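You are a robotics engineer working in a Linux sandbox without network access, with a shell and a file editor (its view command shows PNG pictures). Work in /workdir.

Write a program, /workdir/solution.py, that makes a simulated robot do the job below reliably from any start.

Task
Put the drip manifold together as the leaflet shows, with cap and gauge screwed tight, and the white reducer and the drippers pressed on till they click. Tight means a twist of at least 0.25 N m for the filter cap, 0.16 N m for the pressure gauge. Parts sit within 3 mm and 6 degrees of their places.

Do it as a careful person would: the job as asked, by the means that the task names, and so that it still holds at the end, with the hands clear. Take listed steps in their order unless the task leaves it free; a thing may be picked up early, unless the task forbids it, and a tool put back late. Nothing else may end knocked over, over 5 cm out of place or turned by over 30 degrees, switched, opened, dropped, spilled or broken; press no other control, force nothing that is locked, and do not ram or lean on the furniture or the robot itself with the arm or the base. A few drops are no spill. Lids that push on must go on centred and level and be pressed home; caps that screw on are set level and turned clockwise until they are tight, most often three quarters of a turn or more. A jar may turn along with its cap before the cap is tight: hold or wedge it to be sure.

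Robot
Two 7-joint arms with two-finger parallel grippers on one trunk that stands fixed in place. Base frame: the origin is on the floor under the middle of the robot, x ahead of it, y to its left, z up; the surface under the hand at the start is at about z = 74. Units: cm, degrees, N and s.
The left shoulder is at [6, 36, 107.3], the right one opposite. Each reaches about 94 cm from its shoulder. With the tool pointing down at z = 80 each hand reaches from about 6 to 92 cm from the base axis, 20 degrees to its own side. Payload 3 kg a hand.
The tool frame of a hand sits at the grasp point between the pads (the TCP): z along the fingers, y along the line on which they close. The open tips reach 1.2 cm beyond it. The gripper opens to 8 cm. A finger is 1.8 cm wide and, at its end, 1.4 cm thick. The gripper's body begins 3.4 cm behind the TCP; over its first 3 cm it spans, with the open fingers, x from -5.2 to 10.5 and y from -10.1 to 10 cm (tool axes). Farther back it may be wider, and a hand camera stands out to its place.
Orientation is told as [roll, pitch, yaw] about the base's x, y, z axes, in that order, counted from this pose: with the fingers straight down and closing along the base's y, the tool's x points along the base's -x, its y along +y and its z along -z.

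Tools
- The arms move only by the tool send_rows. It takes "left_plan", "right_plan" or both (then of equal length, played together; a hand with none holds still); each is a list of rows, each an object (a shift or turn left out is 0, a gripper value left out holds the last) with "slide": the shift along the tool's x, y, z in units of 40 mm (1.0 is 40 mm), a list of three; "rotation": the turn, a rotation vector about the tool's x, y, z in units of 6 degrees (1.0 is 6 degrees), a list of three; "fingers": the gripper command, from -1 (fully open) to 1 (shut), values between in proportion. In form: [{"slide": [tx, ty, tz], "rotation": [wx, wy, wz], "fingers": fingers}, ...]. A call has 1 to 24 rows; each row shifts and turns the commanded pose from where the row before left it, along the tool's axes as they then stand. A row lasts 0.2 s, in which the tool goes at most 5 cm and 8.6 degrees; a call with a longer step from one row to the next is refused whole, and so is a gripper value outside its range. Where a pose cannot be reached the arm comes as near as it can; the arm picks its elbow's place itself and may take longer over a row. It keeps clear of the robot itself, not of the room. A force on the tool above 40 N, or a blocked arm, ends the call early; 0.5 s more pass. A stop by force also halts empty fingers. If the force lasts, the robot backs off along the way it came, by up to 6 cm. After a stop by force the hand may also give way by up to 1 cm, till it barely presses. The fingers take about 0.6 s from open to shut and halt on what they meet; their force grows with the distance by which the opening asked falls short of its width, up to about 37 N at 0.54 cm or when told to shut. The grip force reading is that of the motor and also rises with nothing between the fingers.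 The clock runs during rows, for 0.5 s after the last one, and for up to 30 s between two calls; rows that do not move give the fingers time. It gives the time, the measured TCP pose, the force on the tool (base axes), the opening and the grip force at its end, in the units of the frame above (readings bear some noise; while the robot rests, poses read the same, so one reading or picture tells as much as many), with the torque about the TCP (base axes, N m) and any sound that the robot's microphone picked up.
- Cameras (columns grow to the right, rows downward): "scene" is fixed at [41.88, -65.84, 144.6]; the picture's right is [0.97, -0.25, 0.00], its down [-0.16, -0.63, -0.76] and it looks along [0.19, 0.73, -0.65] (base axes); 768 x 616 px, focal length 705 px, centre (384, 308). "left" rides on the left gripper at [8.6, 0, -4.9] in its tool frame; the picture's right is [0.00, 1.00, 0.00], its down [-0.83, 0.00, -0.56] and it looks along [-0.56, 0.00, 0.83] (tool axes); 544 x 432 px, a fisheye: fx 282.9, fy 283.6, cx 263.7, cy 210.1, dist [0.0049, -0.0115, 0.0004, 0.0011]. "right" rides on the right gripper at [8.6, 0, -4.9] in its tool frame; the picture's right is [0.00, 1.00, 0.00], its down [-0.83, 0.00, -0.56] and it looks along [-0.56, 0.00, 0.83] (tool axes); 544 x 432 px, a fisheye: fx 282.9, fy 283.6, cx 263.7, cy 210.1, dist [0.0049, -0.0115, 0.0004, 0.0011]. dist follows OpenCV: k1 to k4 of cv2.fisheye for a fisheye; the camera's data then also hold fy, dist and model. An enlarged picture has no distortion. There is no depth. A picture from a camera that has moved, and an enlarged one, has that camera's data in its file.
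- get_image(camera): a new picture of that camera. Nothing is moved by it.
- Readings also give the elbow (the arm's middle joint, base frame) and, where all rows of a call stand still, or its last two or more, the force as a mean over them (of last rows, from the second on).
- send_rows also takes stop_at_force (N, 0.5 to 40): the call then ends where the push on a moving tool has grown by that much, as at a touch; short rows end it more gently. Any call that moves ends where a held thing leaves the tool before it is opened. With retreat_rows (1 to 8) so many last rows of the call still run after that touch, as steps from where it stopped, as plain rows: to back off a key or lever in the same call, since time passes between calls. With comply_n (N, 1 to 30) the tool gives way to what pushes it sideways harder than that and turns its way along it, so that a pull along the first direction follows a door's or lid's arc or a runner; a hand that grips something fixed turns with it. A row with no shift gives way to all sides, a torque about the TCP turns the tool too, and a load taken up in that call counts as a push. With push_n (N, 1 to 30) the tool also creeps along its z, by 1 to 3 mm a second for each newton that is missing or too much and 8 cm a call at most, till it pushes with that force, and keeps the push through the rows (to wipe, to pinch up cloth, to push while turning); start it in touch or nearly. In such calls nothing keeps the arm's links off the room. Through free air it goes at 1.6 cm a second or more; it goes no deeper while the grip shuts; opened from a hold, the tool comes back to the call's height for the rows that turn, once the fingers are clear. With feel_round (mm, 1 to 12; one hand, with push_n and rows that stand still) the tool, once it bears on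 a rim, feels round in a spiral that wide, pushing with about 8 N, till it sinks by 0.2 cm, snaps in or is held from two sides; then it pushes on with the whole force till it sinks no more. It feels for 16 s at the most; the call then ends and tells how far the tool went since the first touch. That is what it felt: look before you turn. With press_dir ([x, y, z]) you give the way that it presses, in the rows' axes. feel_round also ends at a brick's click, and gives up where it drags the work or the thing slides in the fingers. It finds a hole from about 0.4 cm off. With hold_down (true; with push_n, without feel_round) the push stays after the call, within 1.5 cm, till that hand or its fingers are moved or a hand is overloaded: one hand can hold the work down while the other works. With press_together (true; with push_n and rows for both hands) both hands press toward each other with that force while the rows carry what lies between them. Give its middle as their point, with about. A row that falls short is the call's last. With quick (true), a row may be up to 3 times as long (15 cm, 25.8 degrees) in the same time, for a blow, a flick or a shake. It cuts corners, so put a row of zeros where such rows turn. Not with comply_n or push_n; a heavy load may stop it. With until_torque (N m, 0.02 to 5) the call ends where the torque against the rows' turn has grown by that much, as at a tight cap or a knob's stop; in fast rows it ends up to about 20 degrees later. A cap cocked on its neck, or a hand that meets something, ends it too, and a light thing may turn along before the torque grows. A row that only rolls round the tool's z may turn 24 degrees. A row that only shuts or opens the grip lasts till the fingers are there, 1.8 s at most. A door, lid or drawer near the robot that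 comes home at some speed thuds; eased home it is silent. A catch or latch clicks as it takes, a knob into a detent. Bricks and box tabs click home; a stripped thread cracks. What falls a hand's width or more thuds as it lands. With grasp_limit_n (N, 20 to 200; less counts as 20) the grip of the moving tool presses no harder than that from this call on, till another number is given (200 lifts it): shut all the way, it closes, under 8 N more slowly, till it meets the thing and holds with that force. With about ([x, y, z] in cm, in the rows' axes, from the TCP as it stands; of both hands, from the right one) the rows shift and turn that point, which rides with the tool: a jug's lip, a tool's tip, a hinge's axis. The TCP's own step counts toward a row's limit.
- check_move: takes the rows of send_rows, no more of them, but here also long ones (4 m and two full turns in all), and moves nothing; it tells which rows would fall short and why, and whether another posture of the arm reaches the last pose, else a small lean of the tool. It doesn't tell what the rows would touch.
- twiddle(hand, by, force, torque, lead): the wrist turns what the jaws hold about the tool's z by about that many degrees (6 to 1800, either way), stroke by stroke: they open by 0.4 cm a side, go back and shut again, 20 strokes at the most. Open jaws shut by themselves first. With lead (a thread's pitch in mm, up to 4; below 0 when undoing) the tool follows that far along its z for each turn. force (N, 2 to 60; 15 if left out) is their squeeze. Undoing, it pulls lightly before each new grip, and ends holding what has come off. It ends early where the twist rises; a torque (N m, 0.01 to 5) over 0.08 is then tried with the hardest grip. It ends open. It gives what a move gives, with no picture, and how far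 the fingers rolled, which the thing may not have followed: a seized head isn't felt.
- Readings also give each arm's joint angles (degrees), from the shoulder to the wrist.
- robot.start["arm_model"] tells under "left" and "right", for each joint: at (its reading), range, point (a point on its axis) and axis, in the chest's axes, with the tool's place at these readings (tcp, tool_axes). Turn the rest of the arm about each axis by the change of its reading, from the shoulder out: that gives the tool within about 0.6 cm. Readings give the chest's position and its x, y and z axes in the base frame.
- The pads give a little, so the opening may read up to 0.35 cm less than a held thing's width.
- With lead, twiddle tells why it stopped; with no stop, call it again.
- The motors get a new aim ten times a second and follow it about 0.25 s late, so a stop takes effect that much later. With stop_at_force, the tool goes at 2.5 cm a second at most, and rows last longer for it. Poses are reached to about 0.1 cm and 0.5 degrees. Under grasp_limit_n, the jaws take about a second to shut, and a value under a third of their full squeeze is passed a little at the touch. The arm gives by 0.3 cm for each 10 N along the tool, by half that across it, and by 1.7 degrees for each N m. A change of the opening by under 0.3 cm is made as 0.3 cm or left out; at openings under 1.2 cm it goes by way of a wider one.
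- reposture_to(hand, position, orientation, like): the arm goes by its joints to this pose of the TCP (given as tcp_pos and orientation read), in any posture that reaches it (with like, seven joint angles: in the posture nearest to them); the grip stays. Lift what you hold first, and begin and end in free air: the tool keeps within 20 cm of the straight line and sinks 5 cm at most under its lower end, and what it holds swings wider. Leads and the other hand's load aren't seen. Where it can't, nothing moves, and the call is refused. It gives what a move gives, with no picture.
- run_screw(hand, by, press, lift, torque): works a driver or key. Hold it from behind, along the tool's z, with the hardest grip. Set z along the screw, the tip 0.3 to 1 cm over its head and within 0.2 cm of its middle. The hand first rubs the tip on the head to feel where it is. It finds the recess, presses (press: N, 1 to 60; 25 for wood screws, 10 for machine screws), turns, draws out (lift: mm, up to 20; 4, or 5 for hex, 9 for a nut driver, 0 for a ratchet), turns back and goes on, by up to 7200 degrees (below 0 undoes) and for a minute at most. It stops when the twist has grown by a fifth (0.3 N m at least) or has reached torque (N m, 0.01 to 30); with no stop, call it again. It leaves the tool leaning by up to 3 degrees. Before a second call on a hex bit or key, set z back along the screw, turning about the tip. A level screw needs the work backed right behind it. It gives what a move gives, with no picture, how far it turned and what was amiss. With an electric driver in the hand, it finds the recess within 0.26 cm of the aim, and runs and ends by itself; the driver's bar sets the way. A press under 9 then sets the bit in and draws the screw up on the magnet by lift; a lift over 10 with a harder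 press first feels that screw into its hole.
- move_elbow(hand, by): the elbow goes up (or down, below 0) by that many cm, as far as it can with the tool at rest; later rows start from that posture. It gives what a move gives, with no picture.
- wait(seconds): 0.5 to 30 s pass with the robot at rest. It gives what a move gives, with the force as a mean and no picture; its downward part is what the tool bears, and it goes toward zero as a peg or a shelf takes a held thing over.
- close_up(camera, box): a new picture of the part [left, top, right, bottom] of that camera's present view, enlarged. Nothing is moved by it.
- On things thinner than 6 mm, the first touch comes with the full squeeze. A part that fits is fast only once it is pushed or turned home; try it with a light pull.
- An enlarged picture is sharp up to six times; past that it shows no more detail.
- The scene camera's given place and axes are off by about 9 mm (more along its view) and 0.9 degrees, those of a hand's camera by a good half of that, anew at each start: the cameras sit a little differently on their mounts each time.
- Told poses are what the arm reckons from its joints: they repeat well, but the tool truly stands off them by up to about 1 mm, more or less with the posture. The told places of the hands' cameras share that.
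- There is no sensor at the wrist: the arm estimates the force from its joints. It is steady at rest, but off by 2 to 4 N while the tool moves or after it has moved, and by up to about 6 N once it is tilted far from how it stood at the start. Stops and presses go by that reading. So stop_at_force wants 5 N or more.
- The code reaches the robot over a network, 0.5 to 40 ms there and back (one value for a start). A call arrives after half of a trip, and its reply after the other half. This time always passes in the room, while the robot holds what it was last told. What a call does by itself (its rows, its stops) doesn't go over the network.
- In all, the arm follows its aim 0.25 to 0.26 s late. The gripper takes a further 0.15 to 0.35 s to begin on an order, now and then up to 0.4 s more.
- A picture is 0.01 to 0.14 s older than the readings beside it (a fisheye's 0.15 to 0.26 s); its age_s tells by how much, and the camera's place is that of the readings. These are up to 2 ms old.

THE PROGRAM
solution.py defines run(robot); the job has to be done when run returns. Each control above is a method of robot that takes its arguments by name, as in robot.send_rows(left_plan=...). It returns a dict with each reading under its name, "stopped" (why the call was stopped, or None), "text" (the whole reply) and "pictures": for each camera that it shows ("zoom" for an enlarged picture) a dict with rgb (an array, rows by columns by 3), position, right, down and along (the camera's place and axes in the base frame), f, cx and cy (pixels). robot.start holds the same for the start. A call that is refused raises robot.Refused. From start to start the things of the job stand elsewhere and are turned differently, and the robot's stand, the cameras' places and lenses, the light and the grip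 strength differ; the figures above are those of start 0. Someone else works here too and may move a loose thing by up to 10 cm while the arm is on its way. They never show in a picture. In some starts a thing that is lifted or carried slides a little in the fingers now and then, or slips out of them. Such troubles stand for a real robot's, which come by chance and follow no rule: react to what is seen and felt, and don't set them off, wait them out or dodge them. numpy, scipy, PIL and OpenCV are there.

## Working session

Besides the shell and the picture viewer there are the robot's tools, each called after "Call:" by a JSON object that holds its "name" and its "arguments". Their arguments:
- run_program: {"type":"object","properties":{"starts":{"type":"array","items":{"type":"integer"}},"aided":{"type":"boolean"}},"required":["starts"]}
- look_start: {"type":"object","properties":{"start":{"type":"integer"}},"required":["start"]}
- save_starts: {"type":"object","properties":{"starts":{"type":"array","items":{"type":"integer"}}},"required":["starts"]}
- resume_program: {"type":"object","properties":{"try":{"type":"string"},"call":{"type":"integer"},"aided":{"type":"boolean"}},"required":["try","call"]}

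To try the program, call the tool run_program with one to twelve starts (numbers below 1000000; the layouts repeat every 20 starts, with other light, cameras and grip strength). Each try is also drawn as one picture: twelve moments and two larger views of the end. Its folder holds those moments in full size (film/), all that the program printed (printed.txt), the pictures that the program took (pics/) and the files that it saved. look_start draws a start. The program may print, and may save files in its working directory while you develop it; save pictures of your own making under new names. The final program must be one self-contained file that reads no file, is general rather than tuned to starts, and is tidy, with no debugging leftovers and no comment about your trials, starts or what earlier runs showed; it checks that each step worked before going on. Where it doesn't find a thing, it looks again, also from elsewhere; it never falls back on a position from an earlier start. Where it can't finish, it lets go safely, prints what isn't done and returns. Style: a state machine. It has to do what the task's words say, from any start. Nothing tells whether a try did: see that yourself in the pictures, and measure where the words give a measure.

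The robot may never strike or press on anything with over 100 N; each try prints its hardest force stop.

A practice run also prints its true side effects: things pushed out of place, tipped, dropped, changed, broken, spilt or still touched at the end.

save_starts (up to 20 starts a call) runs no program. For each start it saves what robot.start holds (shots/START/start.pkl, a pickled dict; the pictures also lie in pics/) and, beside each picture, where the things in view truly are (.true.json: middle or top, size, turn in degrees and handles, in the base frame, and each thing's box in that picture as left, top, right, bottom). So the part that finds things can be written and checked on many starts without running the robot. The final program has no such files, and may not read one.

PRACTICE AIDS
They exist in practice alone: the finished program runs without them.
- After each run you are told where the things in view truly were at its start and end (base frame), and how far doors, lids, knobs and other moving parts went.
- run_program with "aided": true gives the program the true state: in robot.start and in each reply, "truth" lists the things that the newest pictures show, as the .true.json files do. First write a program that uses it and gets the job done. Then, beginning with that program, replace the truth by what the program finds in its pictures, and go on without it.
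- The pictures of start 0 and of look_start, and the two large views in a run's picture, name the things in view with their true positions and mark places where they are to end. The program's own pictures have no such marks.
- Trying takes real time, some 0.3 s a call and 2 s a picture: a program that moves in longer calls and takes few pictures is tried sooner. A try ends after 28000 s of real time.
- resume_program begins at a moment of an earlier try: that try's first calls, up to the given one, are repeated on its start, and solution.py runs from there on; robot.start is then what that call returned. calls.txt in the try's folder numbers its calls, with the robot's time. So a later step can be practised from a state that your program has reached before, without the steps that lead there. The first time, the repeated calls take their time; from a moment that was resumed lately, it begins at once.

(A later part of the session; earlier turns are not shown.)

View /workdir/v/a.png

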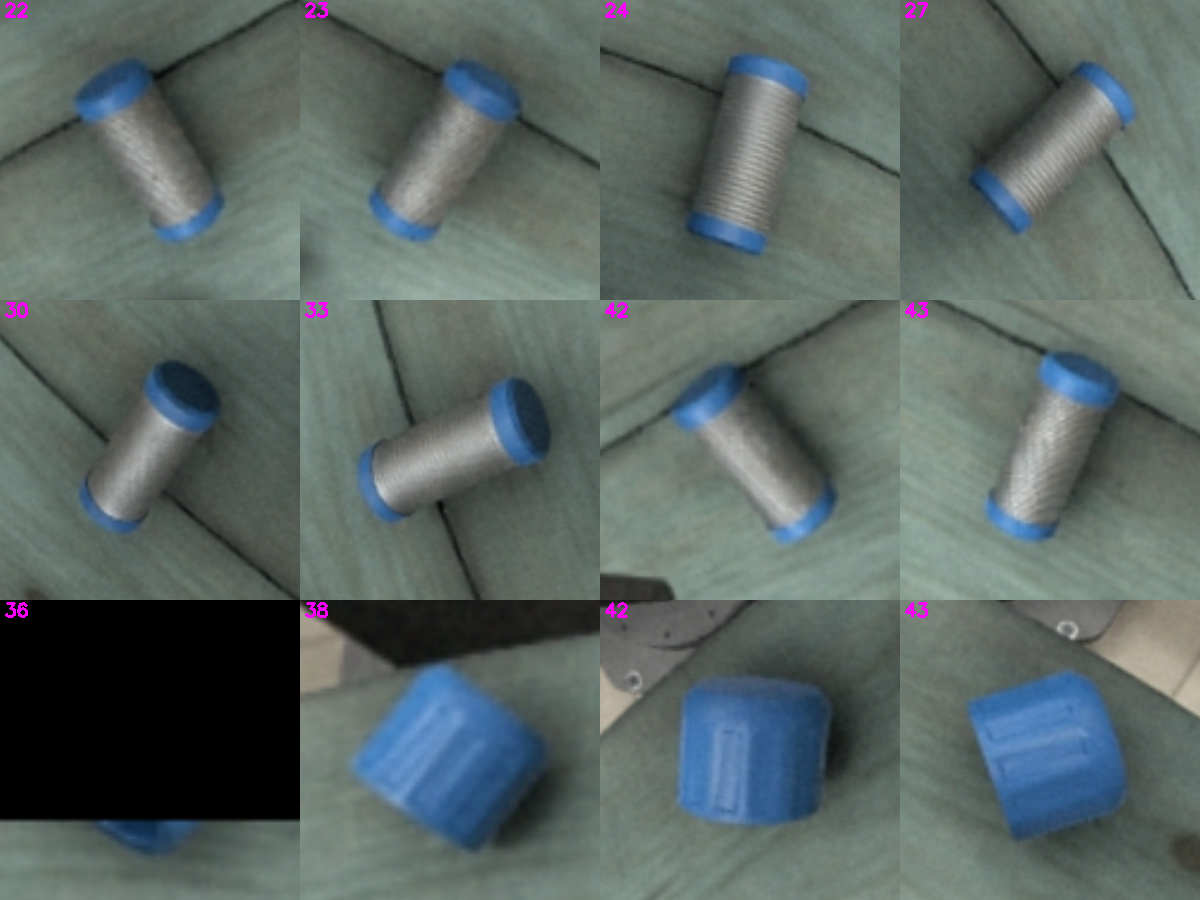

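```bash
cd /workdir && wc -l src/*.py && cat src/70_job.py
```

```text
  168 src/10_geom.py
  193 src/20_view.py
  272 src/30_rig.py
   89 src/40_manifold.py
  332 src/50_things.py
  344 src/60_plan.py
  605 src/70_job.py
 2003 total
# ---------------------------------------------------------------- the job

SURVEY_POSES = [(56, 17, 108, 0, 12), (52, 42, 106, 0, 18), (73, 40, 106, -25, 0)]
NOOKS = [(8, -3), (7, 12), (6, 25), (3, -22), (-1, -9), (-9, 6), (18, -24), (14, 38), (-14, -34), (-16, 44)]
SETBACKS_PER_STEP = 12
THREAD = 1080.0


class Progress:
    """How the present step has gone so far."""

    def __init__(self):
        self.setbacks, self.moves, self.retries = 0.0, 0, 0
        self.errand, self.turned, self.felt, self.sighting = None, 0.0, False, None


class Job:
    """The state machine: each state is the method of its name, and gives the next state."""

    def __init__(self, robot):
        self.rig, self.bench = Rig(robot), Bench(step.kind for step in STEPS)
        self.steps, self.progress = list(STEPS), Progress()
        self.views, self.early = [], None
        self.seats, self.grasp, self.hand, self.seat = [], None, None, None
        self.troubles = (Trouble, robot.Refused)
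        for hand in self.rig.hands:
            hand.gain = colour_gain(View(robot.start["pictures"][hand.name], hand))
            self.views.append(self.rig.view(hand, robot.start["pictures"][hand.name]))

    @property
    def step(self):
        return self.steps[0]

    def run(self):
        state = State.SURVEY
        while state is not State.DONE:
            try:
                log('==', state.name, self.step.kind.name if self.steps else '')  #DEV
                state = getattr(self, state.name.lower())()
            except self.troubles as trouble:
                print("trouble in %s: %s" % (state.name, trouble))
                self.progress.setbacks += 1
                state = State.RECOVER
            if self.progress.setbacks > SETBACKS_PER_STEP and state is not State.DONE:
                state = State.FINISH

    # ---- getting about

    def obstacles(self, hand):
        return self.bench.solids() + hand.other.solids(1.0)

    def travel(self, hand, goal, width=None):
        """Go round what is in the way; the fingers go to the width meanwhile, if there is room for that."""
        solids, wider = self.obstacles(hand), max(hand.width, width or 0)
        roomy = width and min(hand_room(pose, wider, solids) for pose in (hand.order, goal)) > 1
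        if width and not roomy and width < hand.width:
            self.rig.grip(hand, width)
        goals = plan_route(hand, goal, wider if roomy else hand.width, solids)
        if not goals:
            hand.mishaps.append(goal)
            raise Trouble("the %s hand has no free way" % hand.name)
        self.rig.move(hand, *goals, width=width if roomy else None)
        if width and abs(hand.width - width) > 0.35:
            self.rig.grip(hand, width)

    def park(self, hand):
        if gap_between(hand.pose, hand.park)[0] > 1:
            self.travel(hand, hand.park, None if hand.load else 8.0)
        self.rig.untwist(hand)

    def take_over(self, hand):
        """This hand works next; the other one keeps out of its way."""
        self.hand, self.bench.manifold = hand, hand.manifold or self.bench.manifold
        self.park(hand.other)

    # ---- finding things

    def survey(self):
        """Look at the whole table with both hands."""
        for hand in self.rig.hands if self.bench.manifold else ():
            self.park(hand)
        shift = (-3.0, 2.0, 1.5) * np.array(self.progress.setbacks % 3)
        for x, y, z, yaw, tilt in SURVEY_POSES:
            self.move_both({hand: Frame(np.add((x, y, z), shift) * (1, hand.side, 1), aim(yaw * hand.side, tilt))
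                            for hand in self.rig.hands})
            self.views += [self.rig.look(hand) for hand in self.rig.hands]
        self.move_both({hand: hand.park for hand in self.rig.hands})
        return State.MAP if all(hand.manifold for hand in self.rig.hands) else State.CALIBRATE

    def move_both(self, goals):
        stopped = self.rig.send({hand: hand.through([goal]) + [goal] * 3 for hand, goal in goals.items()},
                                width=8.0)
        if stopped:
            raise Trouble(stopped)

    def calibrate(self):
        """Find the manifold; its sockets then tell each hand where its camera sits and where the manifold is."""
        likeness, manifold = max((match_sockets(view, (70, -5), (20, 34), range(-16, 17, 4), 0.2)
                                  for view in self.views), key=lambda found: found[0])
        log('manifold %.2f' % likeness, manifold.p)  #DEV
        if likeness < 0.45:
            raise Trouble("the manifold is not in sight")
        self.bench.manifold = manifold
        self.bench.find_slabs(self.views)
        for hand in self.rig.hands:
            self.take_over(hand)
            marks, target = [], manifold(SOCKET_TOP * EZ)
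            for swerve, tilt in ((-60, 5), (0, 18), (60, 5)):
                poses = (facing(target, hand.bearing(target) + swerve * (1 - k / 40), tilt - k, 24 + k / 2)
                         for k in range(int(self.progress.setbacks), 40))
                for pose in poses:
                    if hand.reaches(pose, 1.5) and pose.p[2] > TABLE + 17 and hand_room(pose, 8.0, self.obstacles(hand)) > 2.5:
                        self.travel(hand, pose)
                        marks += socket_marks(self.rig.zoom(hand, manifold(corners((-5, -7, 5), (5, 7, 6)))), manifold)
                        self.views += [self.rig.look(hand)] if swerve else []
                        break
            if len(marks) < 10:
                raise Trouble("the sockets don't show clearly")
            mount, manifold, _ = solve_mount(marks, [], manifold)
            pads = pad_marks([view for view in self.views if view.hand is hand], mount)
            mount, manifold, misfit = solve_mount(marks, pads, manifold)
            log('calibrated', len(marks), len(pads), manifold.p, mount.p, round(misfit, 3))  #DEV
            if misfit > 0.03:
                raise Trouble("the views of the sockets don't agree")
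            hand.mount, hand.manifold = mount, manifold
        self.bench.find_slabs(self.views)
        return State.MAP

    def map(self):
        self.bench.find_loose(self.views)
        self.bench.loose = [part for part in self.bench.loose if part.support]
        self.views = []
        return State.CHOOSE

    def search(self):
        """Look closely into the nooks in which the survey may miss a part."""
        kind = self.step.kind
        self.bench.fallen.add(kind)
        for x, y in NOOKS:
            spot = self.bench.manifold((x, y, 1))
            hand = max(self.rig.hands, key=lambda hand: hand.slack(Frame(spot, aim())))
            self.take_over(hand)
            points = spot + corners((-2, -4, 0), (2, 4, 0.5))
            for pose in itertools.islice(plan_viewpoints(hand, spot, points, self.obstacles(hand)), 1):
                self.travel(hand, pose, 8.0)
                self.bench.find_loose([self.rig.look(hand)], (spot[:2], (18, 18)))
            if self.bench.of_kind(kind):
                return State.CHOOSE
        self.progress.setbacks += 3
        raise Trouble("no %s is to be found" % kind.name)

    def choose(self):
        """Settle which part is taken next, by which hand and how."""
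        if not self.steps:
            return State.FINISH
        if not self.bench.of_kind(self.step.kind):
            return State.SEARCH
        self.seats = plan_seats(self.rig.hands, self.step, self.bench.solids())
        if self.early is None:
            self.early = list(filter(None, map(self.early_grasp, self.bench.loose)))
        parts, early = self.bench.of_kind(self.step.kind) if self.seats else [], None
        if self.early:
            early = self.early.pop()
            parts = [min(self.bench.loose, key=lambda part: np.linalg.norm(part.frame.p - early.part.frame.p))]
        self.grasp = self.plan(self.rig.hands, parts, early) or self.make_room(parts)
        log('chosen', self.grasp)  #DEV
        return State.LOOK

    def plan(self, hands, parts, former=None):
        seats = self.seats if all(part.kind is self.step.kind for part in parts) else []
        return plan_grasp(hands, parts, seats, self.bench, 8 + 4 * self.progress.moves, former)

    def early_grasp(self, part):
        """A grasp by which to move the part now, if the parts that are fitted before it will shut it in."""
        earlier = itertools.takewhile(lambda step: step.kind is not part.kind, self.steps)
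        steps = [*earlier, next(step for step in self.steps if step.kind is part.kind)]
        steps = steps if part.kind in (RED, GREEN, YELLOW) else steps[:-1]
        added = [solid for step in steps for solid in step.kind.solids(Frame(self.bench.manifold(step.place)))]
        if part.kind is SEAL or room(part.frame.p, added, 14) > 13:
            return None
        later = plan_move(self.rig.hands, part, self.bench.fixed() + added)
        if later and later.cost < 7:
            return None
        now = plan_move(self.rig.hands, part, self.bench.solids(part), later if later and later.cost > 12 else None)
        return now if now and (not later or later.cost > min(12, now.cost + 2)) else None

    def make_room(self, parts):
        """A grasp on a neighbour that keeps the hands from the parts, or from their place."""
        spots = [part.frame.p for part in parts] or [self.bench.manifold(self.step.place)]
        gaps = {part: min(np.linalg.norm(part.frame.p - spot) for spot in spots)
                for part in self.bench.loose if part not in parts and not on_post(part)}
        for part in sorted(gaps, key=gaps.get):
            grasp = gaps[part] < 12 and plan_move(self.rig.hands, part, self.bench.solids(part))
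            if grasp:
                return grasp
        self.progress.setbacks += 3
        raise Trouble("no hand can get at the %s" % self.step.kind.name)

    def look(self):
        """See the chosen part and what lies round it from close by, and plan the grasp anew."""
        hand, known = self.grasp.hand, self.grasp.part
        kind, views, found = known.kind, [], []
        self.take_over(hand)
        poses = plan_viewpoints(hand, known.frame.p, known.frame(kind.skin[::7]),
                                self.bench.solids(known) + hand.other.solids(1.0), tool_yaw(self.grasp.pose))
        for pose in itertools.islice(poses, 3):
            self.travel(hand, pose, 8.0)
            views.append(self.rig.look(hand))
            self.bench.find_loose(views, (known.frame.p[:2], (14, 14)))
            found = [part for part in self.bench.of_kind(kind) if part.support]
            if found:
                break
        if not found:
            self.lose(kind, "is no longer where it was")
        part = min(found, key=lambda part: np.linalg.norm(part.frame.p - known.frame.p))
        self.bench.refit_rack(views[-1])
        self.sharpen(hand, part)
        if np.linalg.norm(part.frame.p - known.frame.p) > 1.0:
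            self.progress.setbacks += 0.25
            return State.CHOOSE
        self.grasp = self.plan([hand], [part], self.grasp)
        log('planned', self.grasp)  #DEV
        if not self.grasp:
            raise Trouble("the %s hand can't get at the %s" % (hand.name, kind.name))
        return State.PICK

    def sharpen(self, hand, part):
        """Correct the part's frame from an enlarged picture; False if the part should show but doesn't."""
        view = self.rig.zoom(hand, part.kind.box(part.frame, 0.9), self.bench.solids(part))
        if view.shows(part.frame(part.kind.skin)).mean() < 0.45:
            log('hidden')  #DEV
            return True
        support, frame = locate_resting(part.kind, part.frame, [view], 0.2, (0.3, 0.2, 0.12, 0.08, 0.05), 0.5)
        log('sharpen %.2f' % support, frame.p - part.frame.p, 'turn %.1f' % angle_between(frame.axis, part.frame.axis), frame.p, frame.axis)  #DEV
        if support < 0.4 or np.linalg.norm(frame.p - part.frame.p) > 0.6:
            return False
        part.frame = frame
        return True

    # ---- handling a part

    def pick(self):
        """Take the part, and make sure by the opening that the fingers hold it as planned."""
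        rig, grasp = self.rig, self.grasp
        hand, part, before = grasp.hand, grasp.part, grasp.part.frame
        self.travel(hand, grasp.pose.moved(HOVER * EZ), grasp.width)
        if not self.sharpen(hand, part):
            self.progress.setbacks += 0.5
            return State.LOOK
        turned = turn(EZ, heading(part.frame.axis) - heading(before.axis) if abs(before.axis[2]) < 0.9 else 0)
        pose = Frame((*part.frame.p[:2], before.p[2]) + turned @ (grasp.pose.p - before.p), turned @ grasp.pose.R)
        if on_post(part):
            pose.p[2] = TABLE + SEAL.rests[0].height + SEAL.grips.hold
        rig.move(hand, pose.moved((HOVER - 0.6) * EZ))
        if rig.feel(hand, pose, force=7, step=0.5) > 0.3:
            hand.mishaps.append(pose)
            raise Trouble("the fingers met something on the way to the %s" % part.kind.name)
        rig.shut(hand)
        held = (hand.pose if part.kind is SEAL else straddle(part, hand.pose)[0]).inverse() @ part.frame
        if on_post(part):
            narrowest, widest, held.p[2] = 1.0, 4.2, 1.08
            self.strip_seal(hand, pose)
        elif grasp.then is State.SET_DOWN:
            narrowest, widest = 0.3, grasp.span + 0.4
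        else:
            narrowest, widest = max(0.3, grasp.span - 0.45), grasp.span + 0.3
        if not narrowest < hand.width < widest:
            hand.mishaps.append(pose)
            rig.release(hand, grasp.width)
            raise Trouble("the fingers missed the %s" % part.kind.name)
        hand.load, hand.held, self.seat, self.progress.errand = part, held, grasp.seat, grasp.then
        self.bench.loose.remove(part)
        rig.move(hand, pose.moved(HOVER * EZ), step=1.2)
        return grasp.then

    def strip_seal(self, hand, pose):
        """Draw the pinched seal just over the boss of its post, where it folds flat between the fingers."""
        for lift in (0.64, 0.95):
            self.rig.send({hand: [pose.moved((lift - 0.32) * EZ)] + [pose.moved(lift * EZ)] * 5}, free=False)
            self.rig.wait(0.7)
            log('strip', hand)  #DEV
            if hand.width < 4.2:
                break

    def set_down(self):
        """Put the load where there is room for a better grasp."""
        hand = self.hand
        part, picker = hand.load, None
        if part.kind is self.step.kind and self.seats:
            fitter = min(self.seats, key=lambda seat: seat.cost).hand
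            picker = fitter if part.kind is SEAL or (hand.pose @ hand.held).axis[2] > 0.9 else fitter.other
        width = 6.2 if part.kind is SEAL and hand.width > 1.0 else min(8.0, max(1.6, hand.width + 1.5))
        pose = plan_set_down(hand, hand.pose.R, width, self.obstacles(hand), picker)
< truncated lines 303-317 >
... the part lies in the fingers by now."""
        kind = hand.load.kind
        view = self.rig.zoom(hand, kind.box(hand.pose @ hand.held, 1.0))
        support, held = find_in_hand(kind, hand.held, view)
        shift, degrees = np.linalg.norm(held.p - hand.held.p), angle_between(held.axis, hand.held.axis)
        log('in hand %.2f' % support, held.p - hand.held.p, 'turn %.1f' % degrees, held.p, held.axis)  #DEV
        if support > 0.4:
            hand.held = blend(hand.held, held, 1.0 if shift > 0.2 or degrees > 3 else 0.5)

    def hand_over(self):
        """The other hand takes the part along its axis."""
        rig, giver, taker = self.rig, self.hand, self.hand.other
        part, kind, hold = giver.load, giver.load.kind, usual_hold(giver.load.kind, self.seat.tilt)
        meeting, axes = plan_meeting(giver, self.seat.tilt, self.bench.solids())
        self.travel(giver, meeting)
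        self.see_load(giver)
        frame = giver.pose @ giver.held

        def taking():
            return Frame(frame((0, 0, kind.grips.hold)), swing(axes @ hold.axis, frame.axis) @ axes)

        self.travel(taker, taking().slid((0, 0, -6 - kind.ends[1])), open_width(kind) + 0.6)
        rig.move(taker, taking().slid((0, 0, -2.5 - kind.ends[1])), step=2.5)
        for _ in range(3):
            rig.check_load(giver)
            view = rig.zoom(taker, kind.box(frame, 0.9))
            support, seen = locate(kind.shaded, frame, [view], 0.15 * np.eye(3),
                                   3 * np.array([axes[:, 1], np.cross(axes[:, 1], frame.axis)]),
                                   (0.4, 0.3, 0.2, 0.1, 0.06, 0.04))
            log('by taker %.2f' % support, seen.p - frame.p, 'turn %.1f' % angle_between(seen.axis, frame.axis))  #DEV
            if support > 0.4:
                frame = seen
                break
            self.see_load(giver)
            frame = giver.pose @ giver.held
        else:
            raise Trouble("the %s doesn't show to the other hand" % kind.name)
        rig.move(taker, taking().slid((0, 0, -2.4)), step=1.5)
        if rig.feel(taker, taking(), force=7, step=0.5) > 0.35:
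            raise Trouble("the hands met before the %s was between the fingers" % kind.name)
        rig.shut(taker)
        if not holds_for_fitting(taker, kind):
            rig.grip(taker, open_width(kind) + 0.6)
            rig.check_load(giver)
            raise Trouble("the other hand missed the %s" % kind.name)
        taker.load, taker.held, giver.load = part, taker.pose.inverse() @ frame, None
        taker.held.p[1], self.progress.errand = 0, State.BRING
        rig.grip(giver, giver.width + 2.2)
        rig.move(giver, giver.pose.slid((0, 0, -8)), step=2)
        self.take_over(taker)
        return State.BRING

    def bring(self):
        """Set the part on its place, till it bears; the camera tells least well how far off it is, so try about that."""
        rig, hand, step = self.rig, self.hand, self.step
        for farther in (0.0, 0.25, -0.25):
            seat = self.seat = plan_seat(hand, step, hand.held, self.bench.solids()) or self.seat
            self.travel(hand, seat_pose(hand, step, hand.held, seat.yaws[0], step.entry + 0.8))
            self.see_load(hand)
            held, rig.sounds, self.progress.turned = hand.held.moved(farther * EX), "", 0.0
            rig.move(hand, seat_pose(hand, step, held, seat.yaws[0], step.entry), step=0.6)
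            lowest = step.touch - (0.0 if step.then is State.LAY else 0.4)
            rig.feel(hand, seat_pose(hand, step, held, seat.yaws[0], lowest), step=0.35)
            height = self.height(hand)
            log('bears at %.2f' % height)  #DEV
            if height < step.touch + 0.35:
                hand.held = held
                return step.then
            rig.move(hand, hand.pose.moved((step.entry + 0.8 - height) * EZ), step=0.6)
        raise Trouble("the %s doesn't go onto its place" % step.kind.name)

    def height(self, hand):
        """How high the held part is above its place."""
        return (hand.pose(hand.held.p) - hand.manifold(self.step.place))[2]

    # ---- fastening a part

    def let_go(self):
        self.rig.release(self.hand, open_width(self.step.kind))
        return State.CHECK

    def lay(self):
        """Let the seal fall round the filter and the neck."""
        self.rig.release(self.hand, open_width(SEAL))
        self.rig.wait(0.6)
        return State.CHECK

    def tamp(self):
        """Centre a seal that hangs askew between the fingers, and press it down with their tips."""
        rig, hand = self.rig, self.hand
        self.progress.setbacks += 2
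        high = -self.progress.sighting.axis
        pose = plan_tamping(hand, self.step, heading(high), self.bench.solids())
        if not pose:
            raise Trouble("the hand can't get at the seal")
        self.travel(hand, pose.moved(5.5 * EZ), 6.6)
        rig.feel(hand, pose.moved(0.1 * EZ))
        for width in (4.8, 6.2):
            rig.grip(hand, width)
        rig.move(hand, pose.moved(4.5 * EZ), step=1.5)
        rig.grip(hand, 4.15)
        rig.feel(hand, pose.moved(0.45 * EZ), step=0.35)
        rig.release(hand, 5.6)
        return State.CHECK

    def screw(self):
        """Turn the part clockwise, stroke by stroke, till it resists with well over the twist asked.

        The grip is so light that it slips before the thread can strip.
        """
        hand, step, progress = self.hand, self.step, self.progress
        resists = tight = False
        while not tight and progress.turned < 2 * THREAD:
            if hand.yaw(hand.pose) < self.seat.yaws[-1] + 25:
                self.grip_anew(0)
            before, due = hand.yaw(hand.pose), THREAD - progress.turned
            if resists:
                resists, twist = False, self.twist()
                tight = twist > 1.25 * step.torque
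                if tight:
                    print("the %s resists with %.2f N m" % (step.kind.name, twist))
            else:
                stopped = self.roll(max(self.seat.yaws[-1], before - max(due + 10, 30)), self.height(hand) - 0.25,
                                    due - 100, free=False, until_torque=0.15 + 1.5 * step.torque)
                resists = bool(stopped) or before - hand.yaw(hand.pose) > due
                log('stroke %.0f total %.0f' % (before - hand.yaw(hand.pose), progress.turned + before - hand.yaw(hand.pose)), hand, (stopped or '')[:70])  #DEV
            progress.turned += max(10, before - hand.yaw(hand.pose))
        self.rig.release(hand, open_width(step.kind))
        return State.CHECK if tight and progress.turned > 270 else State.UNSCREW

    def twist(self):
        """The twist with which the part resists: the mean of a few tries, each against the eased hand's reading."""
        hand, twists = self.hand, []
        for _ in range(4):
            self.roll(hand.yaw(hand.pose) - 5.5, self.height(hand), free=False)
            straining = hand.moment[2]
            self.rig.send({hand: [hand.pose] * 3}, free=False)
            twists.append(straining - hand.moment[2])
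        log('twists', np.array(twists), np.mean(twists).round(2), hand)  #DEV
        return np.mean(twists)

    def roll(self, goal, height, quick=math.inf, **options):
        """Turn the hand about the axis of the part's place to this yaw; so many degrees of it may go quickly."""
        hand = self.hand
        yaws = [hand.yaw(hand.pose)]
        straight = np.allclose([*hand.held.p[:2], *hand.held.axis[:2]], 0)
        while abs(goal - yaws[-1]) > 0.1:
            left, done = abs(goal - yaws[-1]), abs(yaws[-1] - yaws[0])
            sweep = min(left, 20 if straight and 5 < done < quick and left > 24 else 7.5)
            yaws.append(yaws[-1] + math.copysign(sweep, goal - yaws[-1]))
        poses = [seat_pose(hand, self.step, hand.held, yaw, height) for yaw in yaws + yaws[-1:] * 2]
        return self.rig.send({hand: hand.path(hand.order, poses[0]) + poses[1:]}, **options)

    def grip_anew(self, end):
        """Let go of the part on its thread, and take it again at this end of the hand's sweep."""
        hand, step = self.hand, self.step
        self.rig.release(hand, open_width(step.kind))
        hand.held = usual_hold(step.kind, min(HOLD_TILTS, key=lambda tilt: abs(tilt - self.seat.tilt)))
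        self.seat = plan_seat(hand, step, hand.held, self.bench.solids()) or self.seat
        self.roll(self.seat.yaws[end], step.touch * np.clip(1 - self.progress.turned / THREAD, 0, 1))
        self.rig.shut(hand)
        if not holds_for_fitting(hand, step.kind):
            self.rig.release(hand, open_width(step.kind))
            self.lose(step.kind, "is not on its thread")

    def unscrew(self):
        """Take off a part that has jammed or doesn't bite, so that it can be set on afresh."""
        hand, step, progress = self.hand, self.step, self.progress
        progress.setbacks += 3
        progress.turned = min(progress.turned, THREAD)
        while progress.turned > -45:
            self.grip_anew(-1)
            self.rig.shut(hand, 200)
            self.roll(self.seat.yaws[0], self.height(hand) + 0.1, free=False)
            progress.turned -= self.seat.yaws[0] - self.seat.yaws[-1]
        if self.rig.feel(hand, hand.pose.moved(step.entry * EZ), force=8) > 0.3:
            progress.turned = THREAD / 2
            self.rig.release(hand, open_width(step.kind))
            return State.UNSCREW
        hand.load = Part(step.kind, hand.pose @ hand.held)
        self.rig.shut(hand)
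        return State.BRING

    def press(self):
        """Push the part down, a little harder each time, till it clicks; with no click, a light pull has to tell."""
        rig, hand = self.rig, self.hand
        rig.shut(hand, 200)
        start, idle = hand.order, hand.force[2]
        for depth in np.arange(0.7, 2.3, 0.25):
            stopped = rig.send({hand: hand.through([start.moved(-depth * EZ)], 0.5)}, free=False)
            log('press %.1f height %.2f' % (depth, self.height(hand)), hand, stopped or '')  #DEV
            if "snap" in rig.sounds or stopped or hand.force[2] - idle > 30:
                break
        if "snap" not in rig.sounds:
            rig.send({hand: [hand.pose]}, free=False)
            if rig.feel(hand, hand.pose.moved(0.6 * EZ), step=0.15) < 0.35:
                raise Trouble("the %s did not click" % self.step.kind.name)
        rig.release(hand, open_width(self.step.kind))
        return State.CHECK

    def check(self):
        """See that the part sits in its place."""
        rig, hand, step = self.rig, self.hand, self.step
        home, solids = Frame(hand.manifold(step.place)), self.bench.solids()
        rig.move(hand, hand.pose.moved(max(4.0, step.kind.ends[1] + 2) * EZ), step=1.8)
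        others = plan_viewpoints(hand, home.p, home(step.kind.skin[::7]), self.obstacles(hand))
        views = []
        for pose in itertools.chain([None], itertools.islice(others, 1)):
            if pose:
                self.travel(hand, pose, 8.0)
            views.append(rig.zoom(hand, step.kind.box(home, 2.5 if step.kind is SEAL else 1.2), solids))
            support, frame = find_on_seat(step.kind, home, views)
            shift, lean = np.linalg.norm(frame.p - home.p), angle_between(frame.axis, EZ)
            log('check %.2f' % support, frame.p - home.p, 'lean %.1f' % lean)  #DEV
            if self.progress.felt or support > 0.55 and shift < (0.4 if step.then is State.LET_GO else 0.3) and lean < 6:
                self.bench.fitted.append(Part(step.kind, home))
                self.steps.pop(0)
                self.progress = Progress()
                return State.CHOOSE
        if step.kind is not SEAL:
            return State.REGRIP
        if support < 0.5:
            self.lose(SEAL, "is not round the neck")
        self.progress.sighting = frame
        return State.TAMP

    def regrip(self):
        """Feel for a part that doesn't show well on its place, and fasten it once more."""
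        rig, hand, step = self.rig, self.hand, self.step
        hold = usual_hold(step.kind, self.seat.tilt)
        pose = seat_pose(hand, step, hold, self.seat.yaws[0], 0.0)
        self.travel(hand, pose.moved((step.kind.ends[1] + 2.5) * EZ), open_width(step.kind))
        rig.feel(hand, pose)
        rig.shut(hand)
        if not holds_for_fitting(hand, step.kind):
            rig.release(hand, open_width(step.kind))
            self.lose(step.kind, "is not on its place")
        hand.load, hand.held, self.progress.felt = Part(step.kind, pose @ hold), hold, True
        return step.then

    # ---- when things go wrong, and the end

    def lose(self, kind, how):
        self.bench.fallen.add(kind)
        self.bench.astray = True
        raise Trouble("the %s %s" % (kind.name, how))

    def withdraw(self):
        """Find out what the hands still hold, and bring them clear, the empty one first."""
        for hand in self.rig.hands:
            hand.order = hand.pose
            if hand.load:
                self.rig.shut(hand)
            if hand.load and hand.width < EMPTY:
                self.bench.fallen.add(hand.load.kind)
                self.bench.astray, hand.load = True, None
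        for hand in sorted(self.rig.hands, key=lambda hand: hand.load is not None):
            if self.bench.manifold and gap_between(hand.pose, hand.park)[0] > 1:
                near = np.linalg.norm(hand.pose.p - hand.other.pose.p) < 15
                self.rig.send({hand: hand.through([hand.pose.moved(-6 * hand.pose.axis if near else HOVER * EZ)], 1.5)})
                self.park(hand)

    def recover(self):
        """Begin the errand anew if a hand still has its part; look afresh if something has fallen or strayed."""
        self.withdraw()
        self.progress.felt = False
        for hand in self.rig.hands:
            if hand.load:
                self.take_over(hand)
                errand, self.progress.retries = self.progress.errand, self.progress.retries + 1
                return errand if self.progress.retries % 3 else State.SET_DOWN
        if self.bench.astray or not all(hand.manifold for hand in self.rig.hands):
            self.bench.astray = False
            return State.SURVEY
        return State.CHOOSE

    def put_away(self):
        for hand in self.rig.hands:
            if hand.load:
                self.take_over(hand)
                self.set_down()

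    def finish(self):
        """Leave the hands empty and clear, and tell what isn't done."""
        for action in (self.withdraw, self.put_away, self.put_away, self.withdraw):
            try:
                action()
            except self.troubles as trouble:
                print("trouble in FINISH:", trouble)
        if self.steps:
            print("Not fitted:", ", ".join(step.kind.name for step in self.steps))
        else:
            print("The manifold is put together.")
        return State.DONE


def run(robot):
    Job(robot).run()
```

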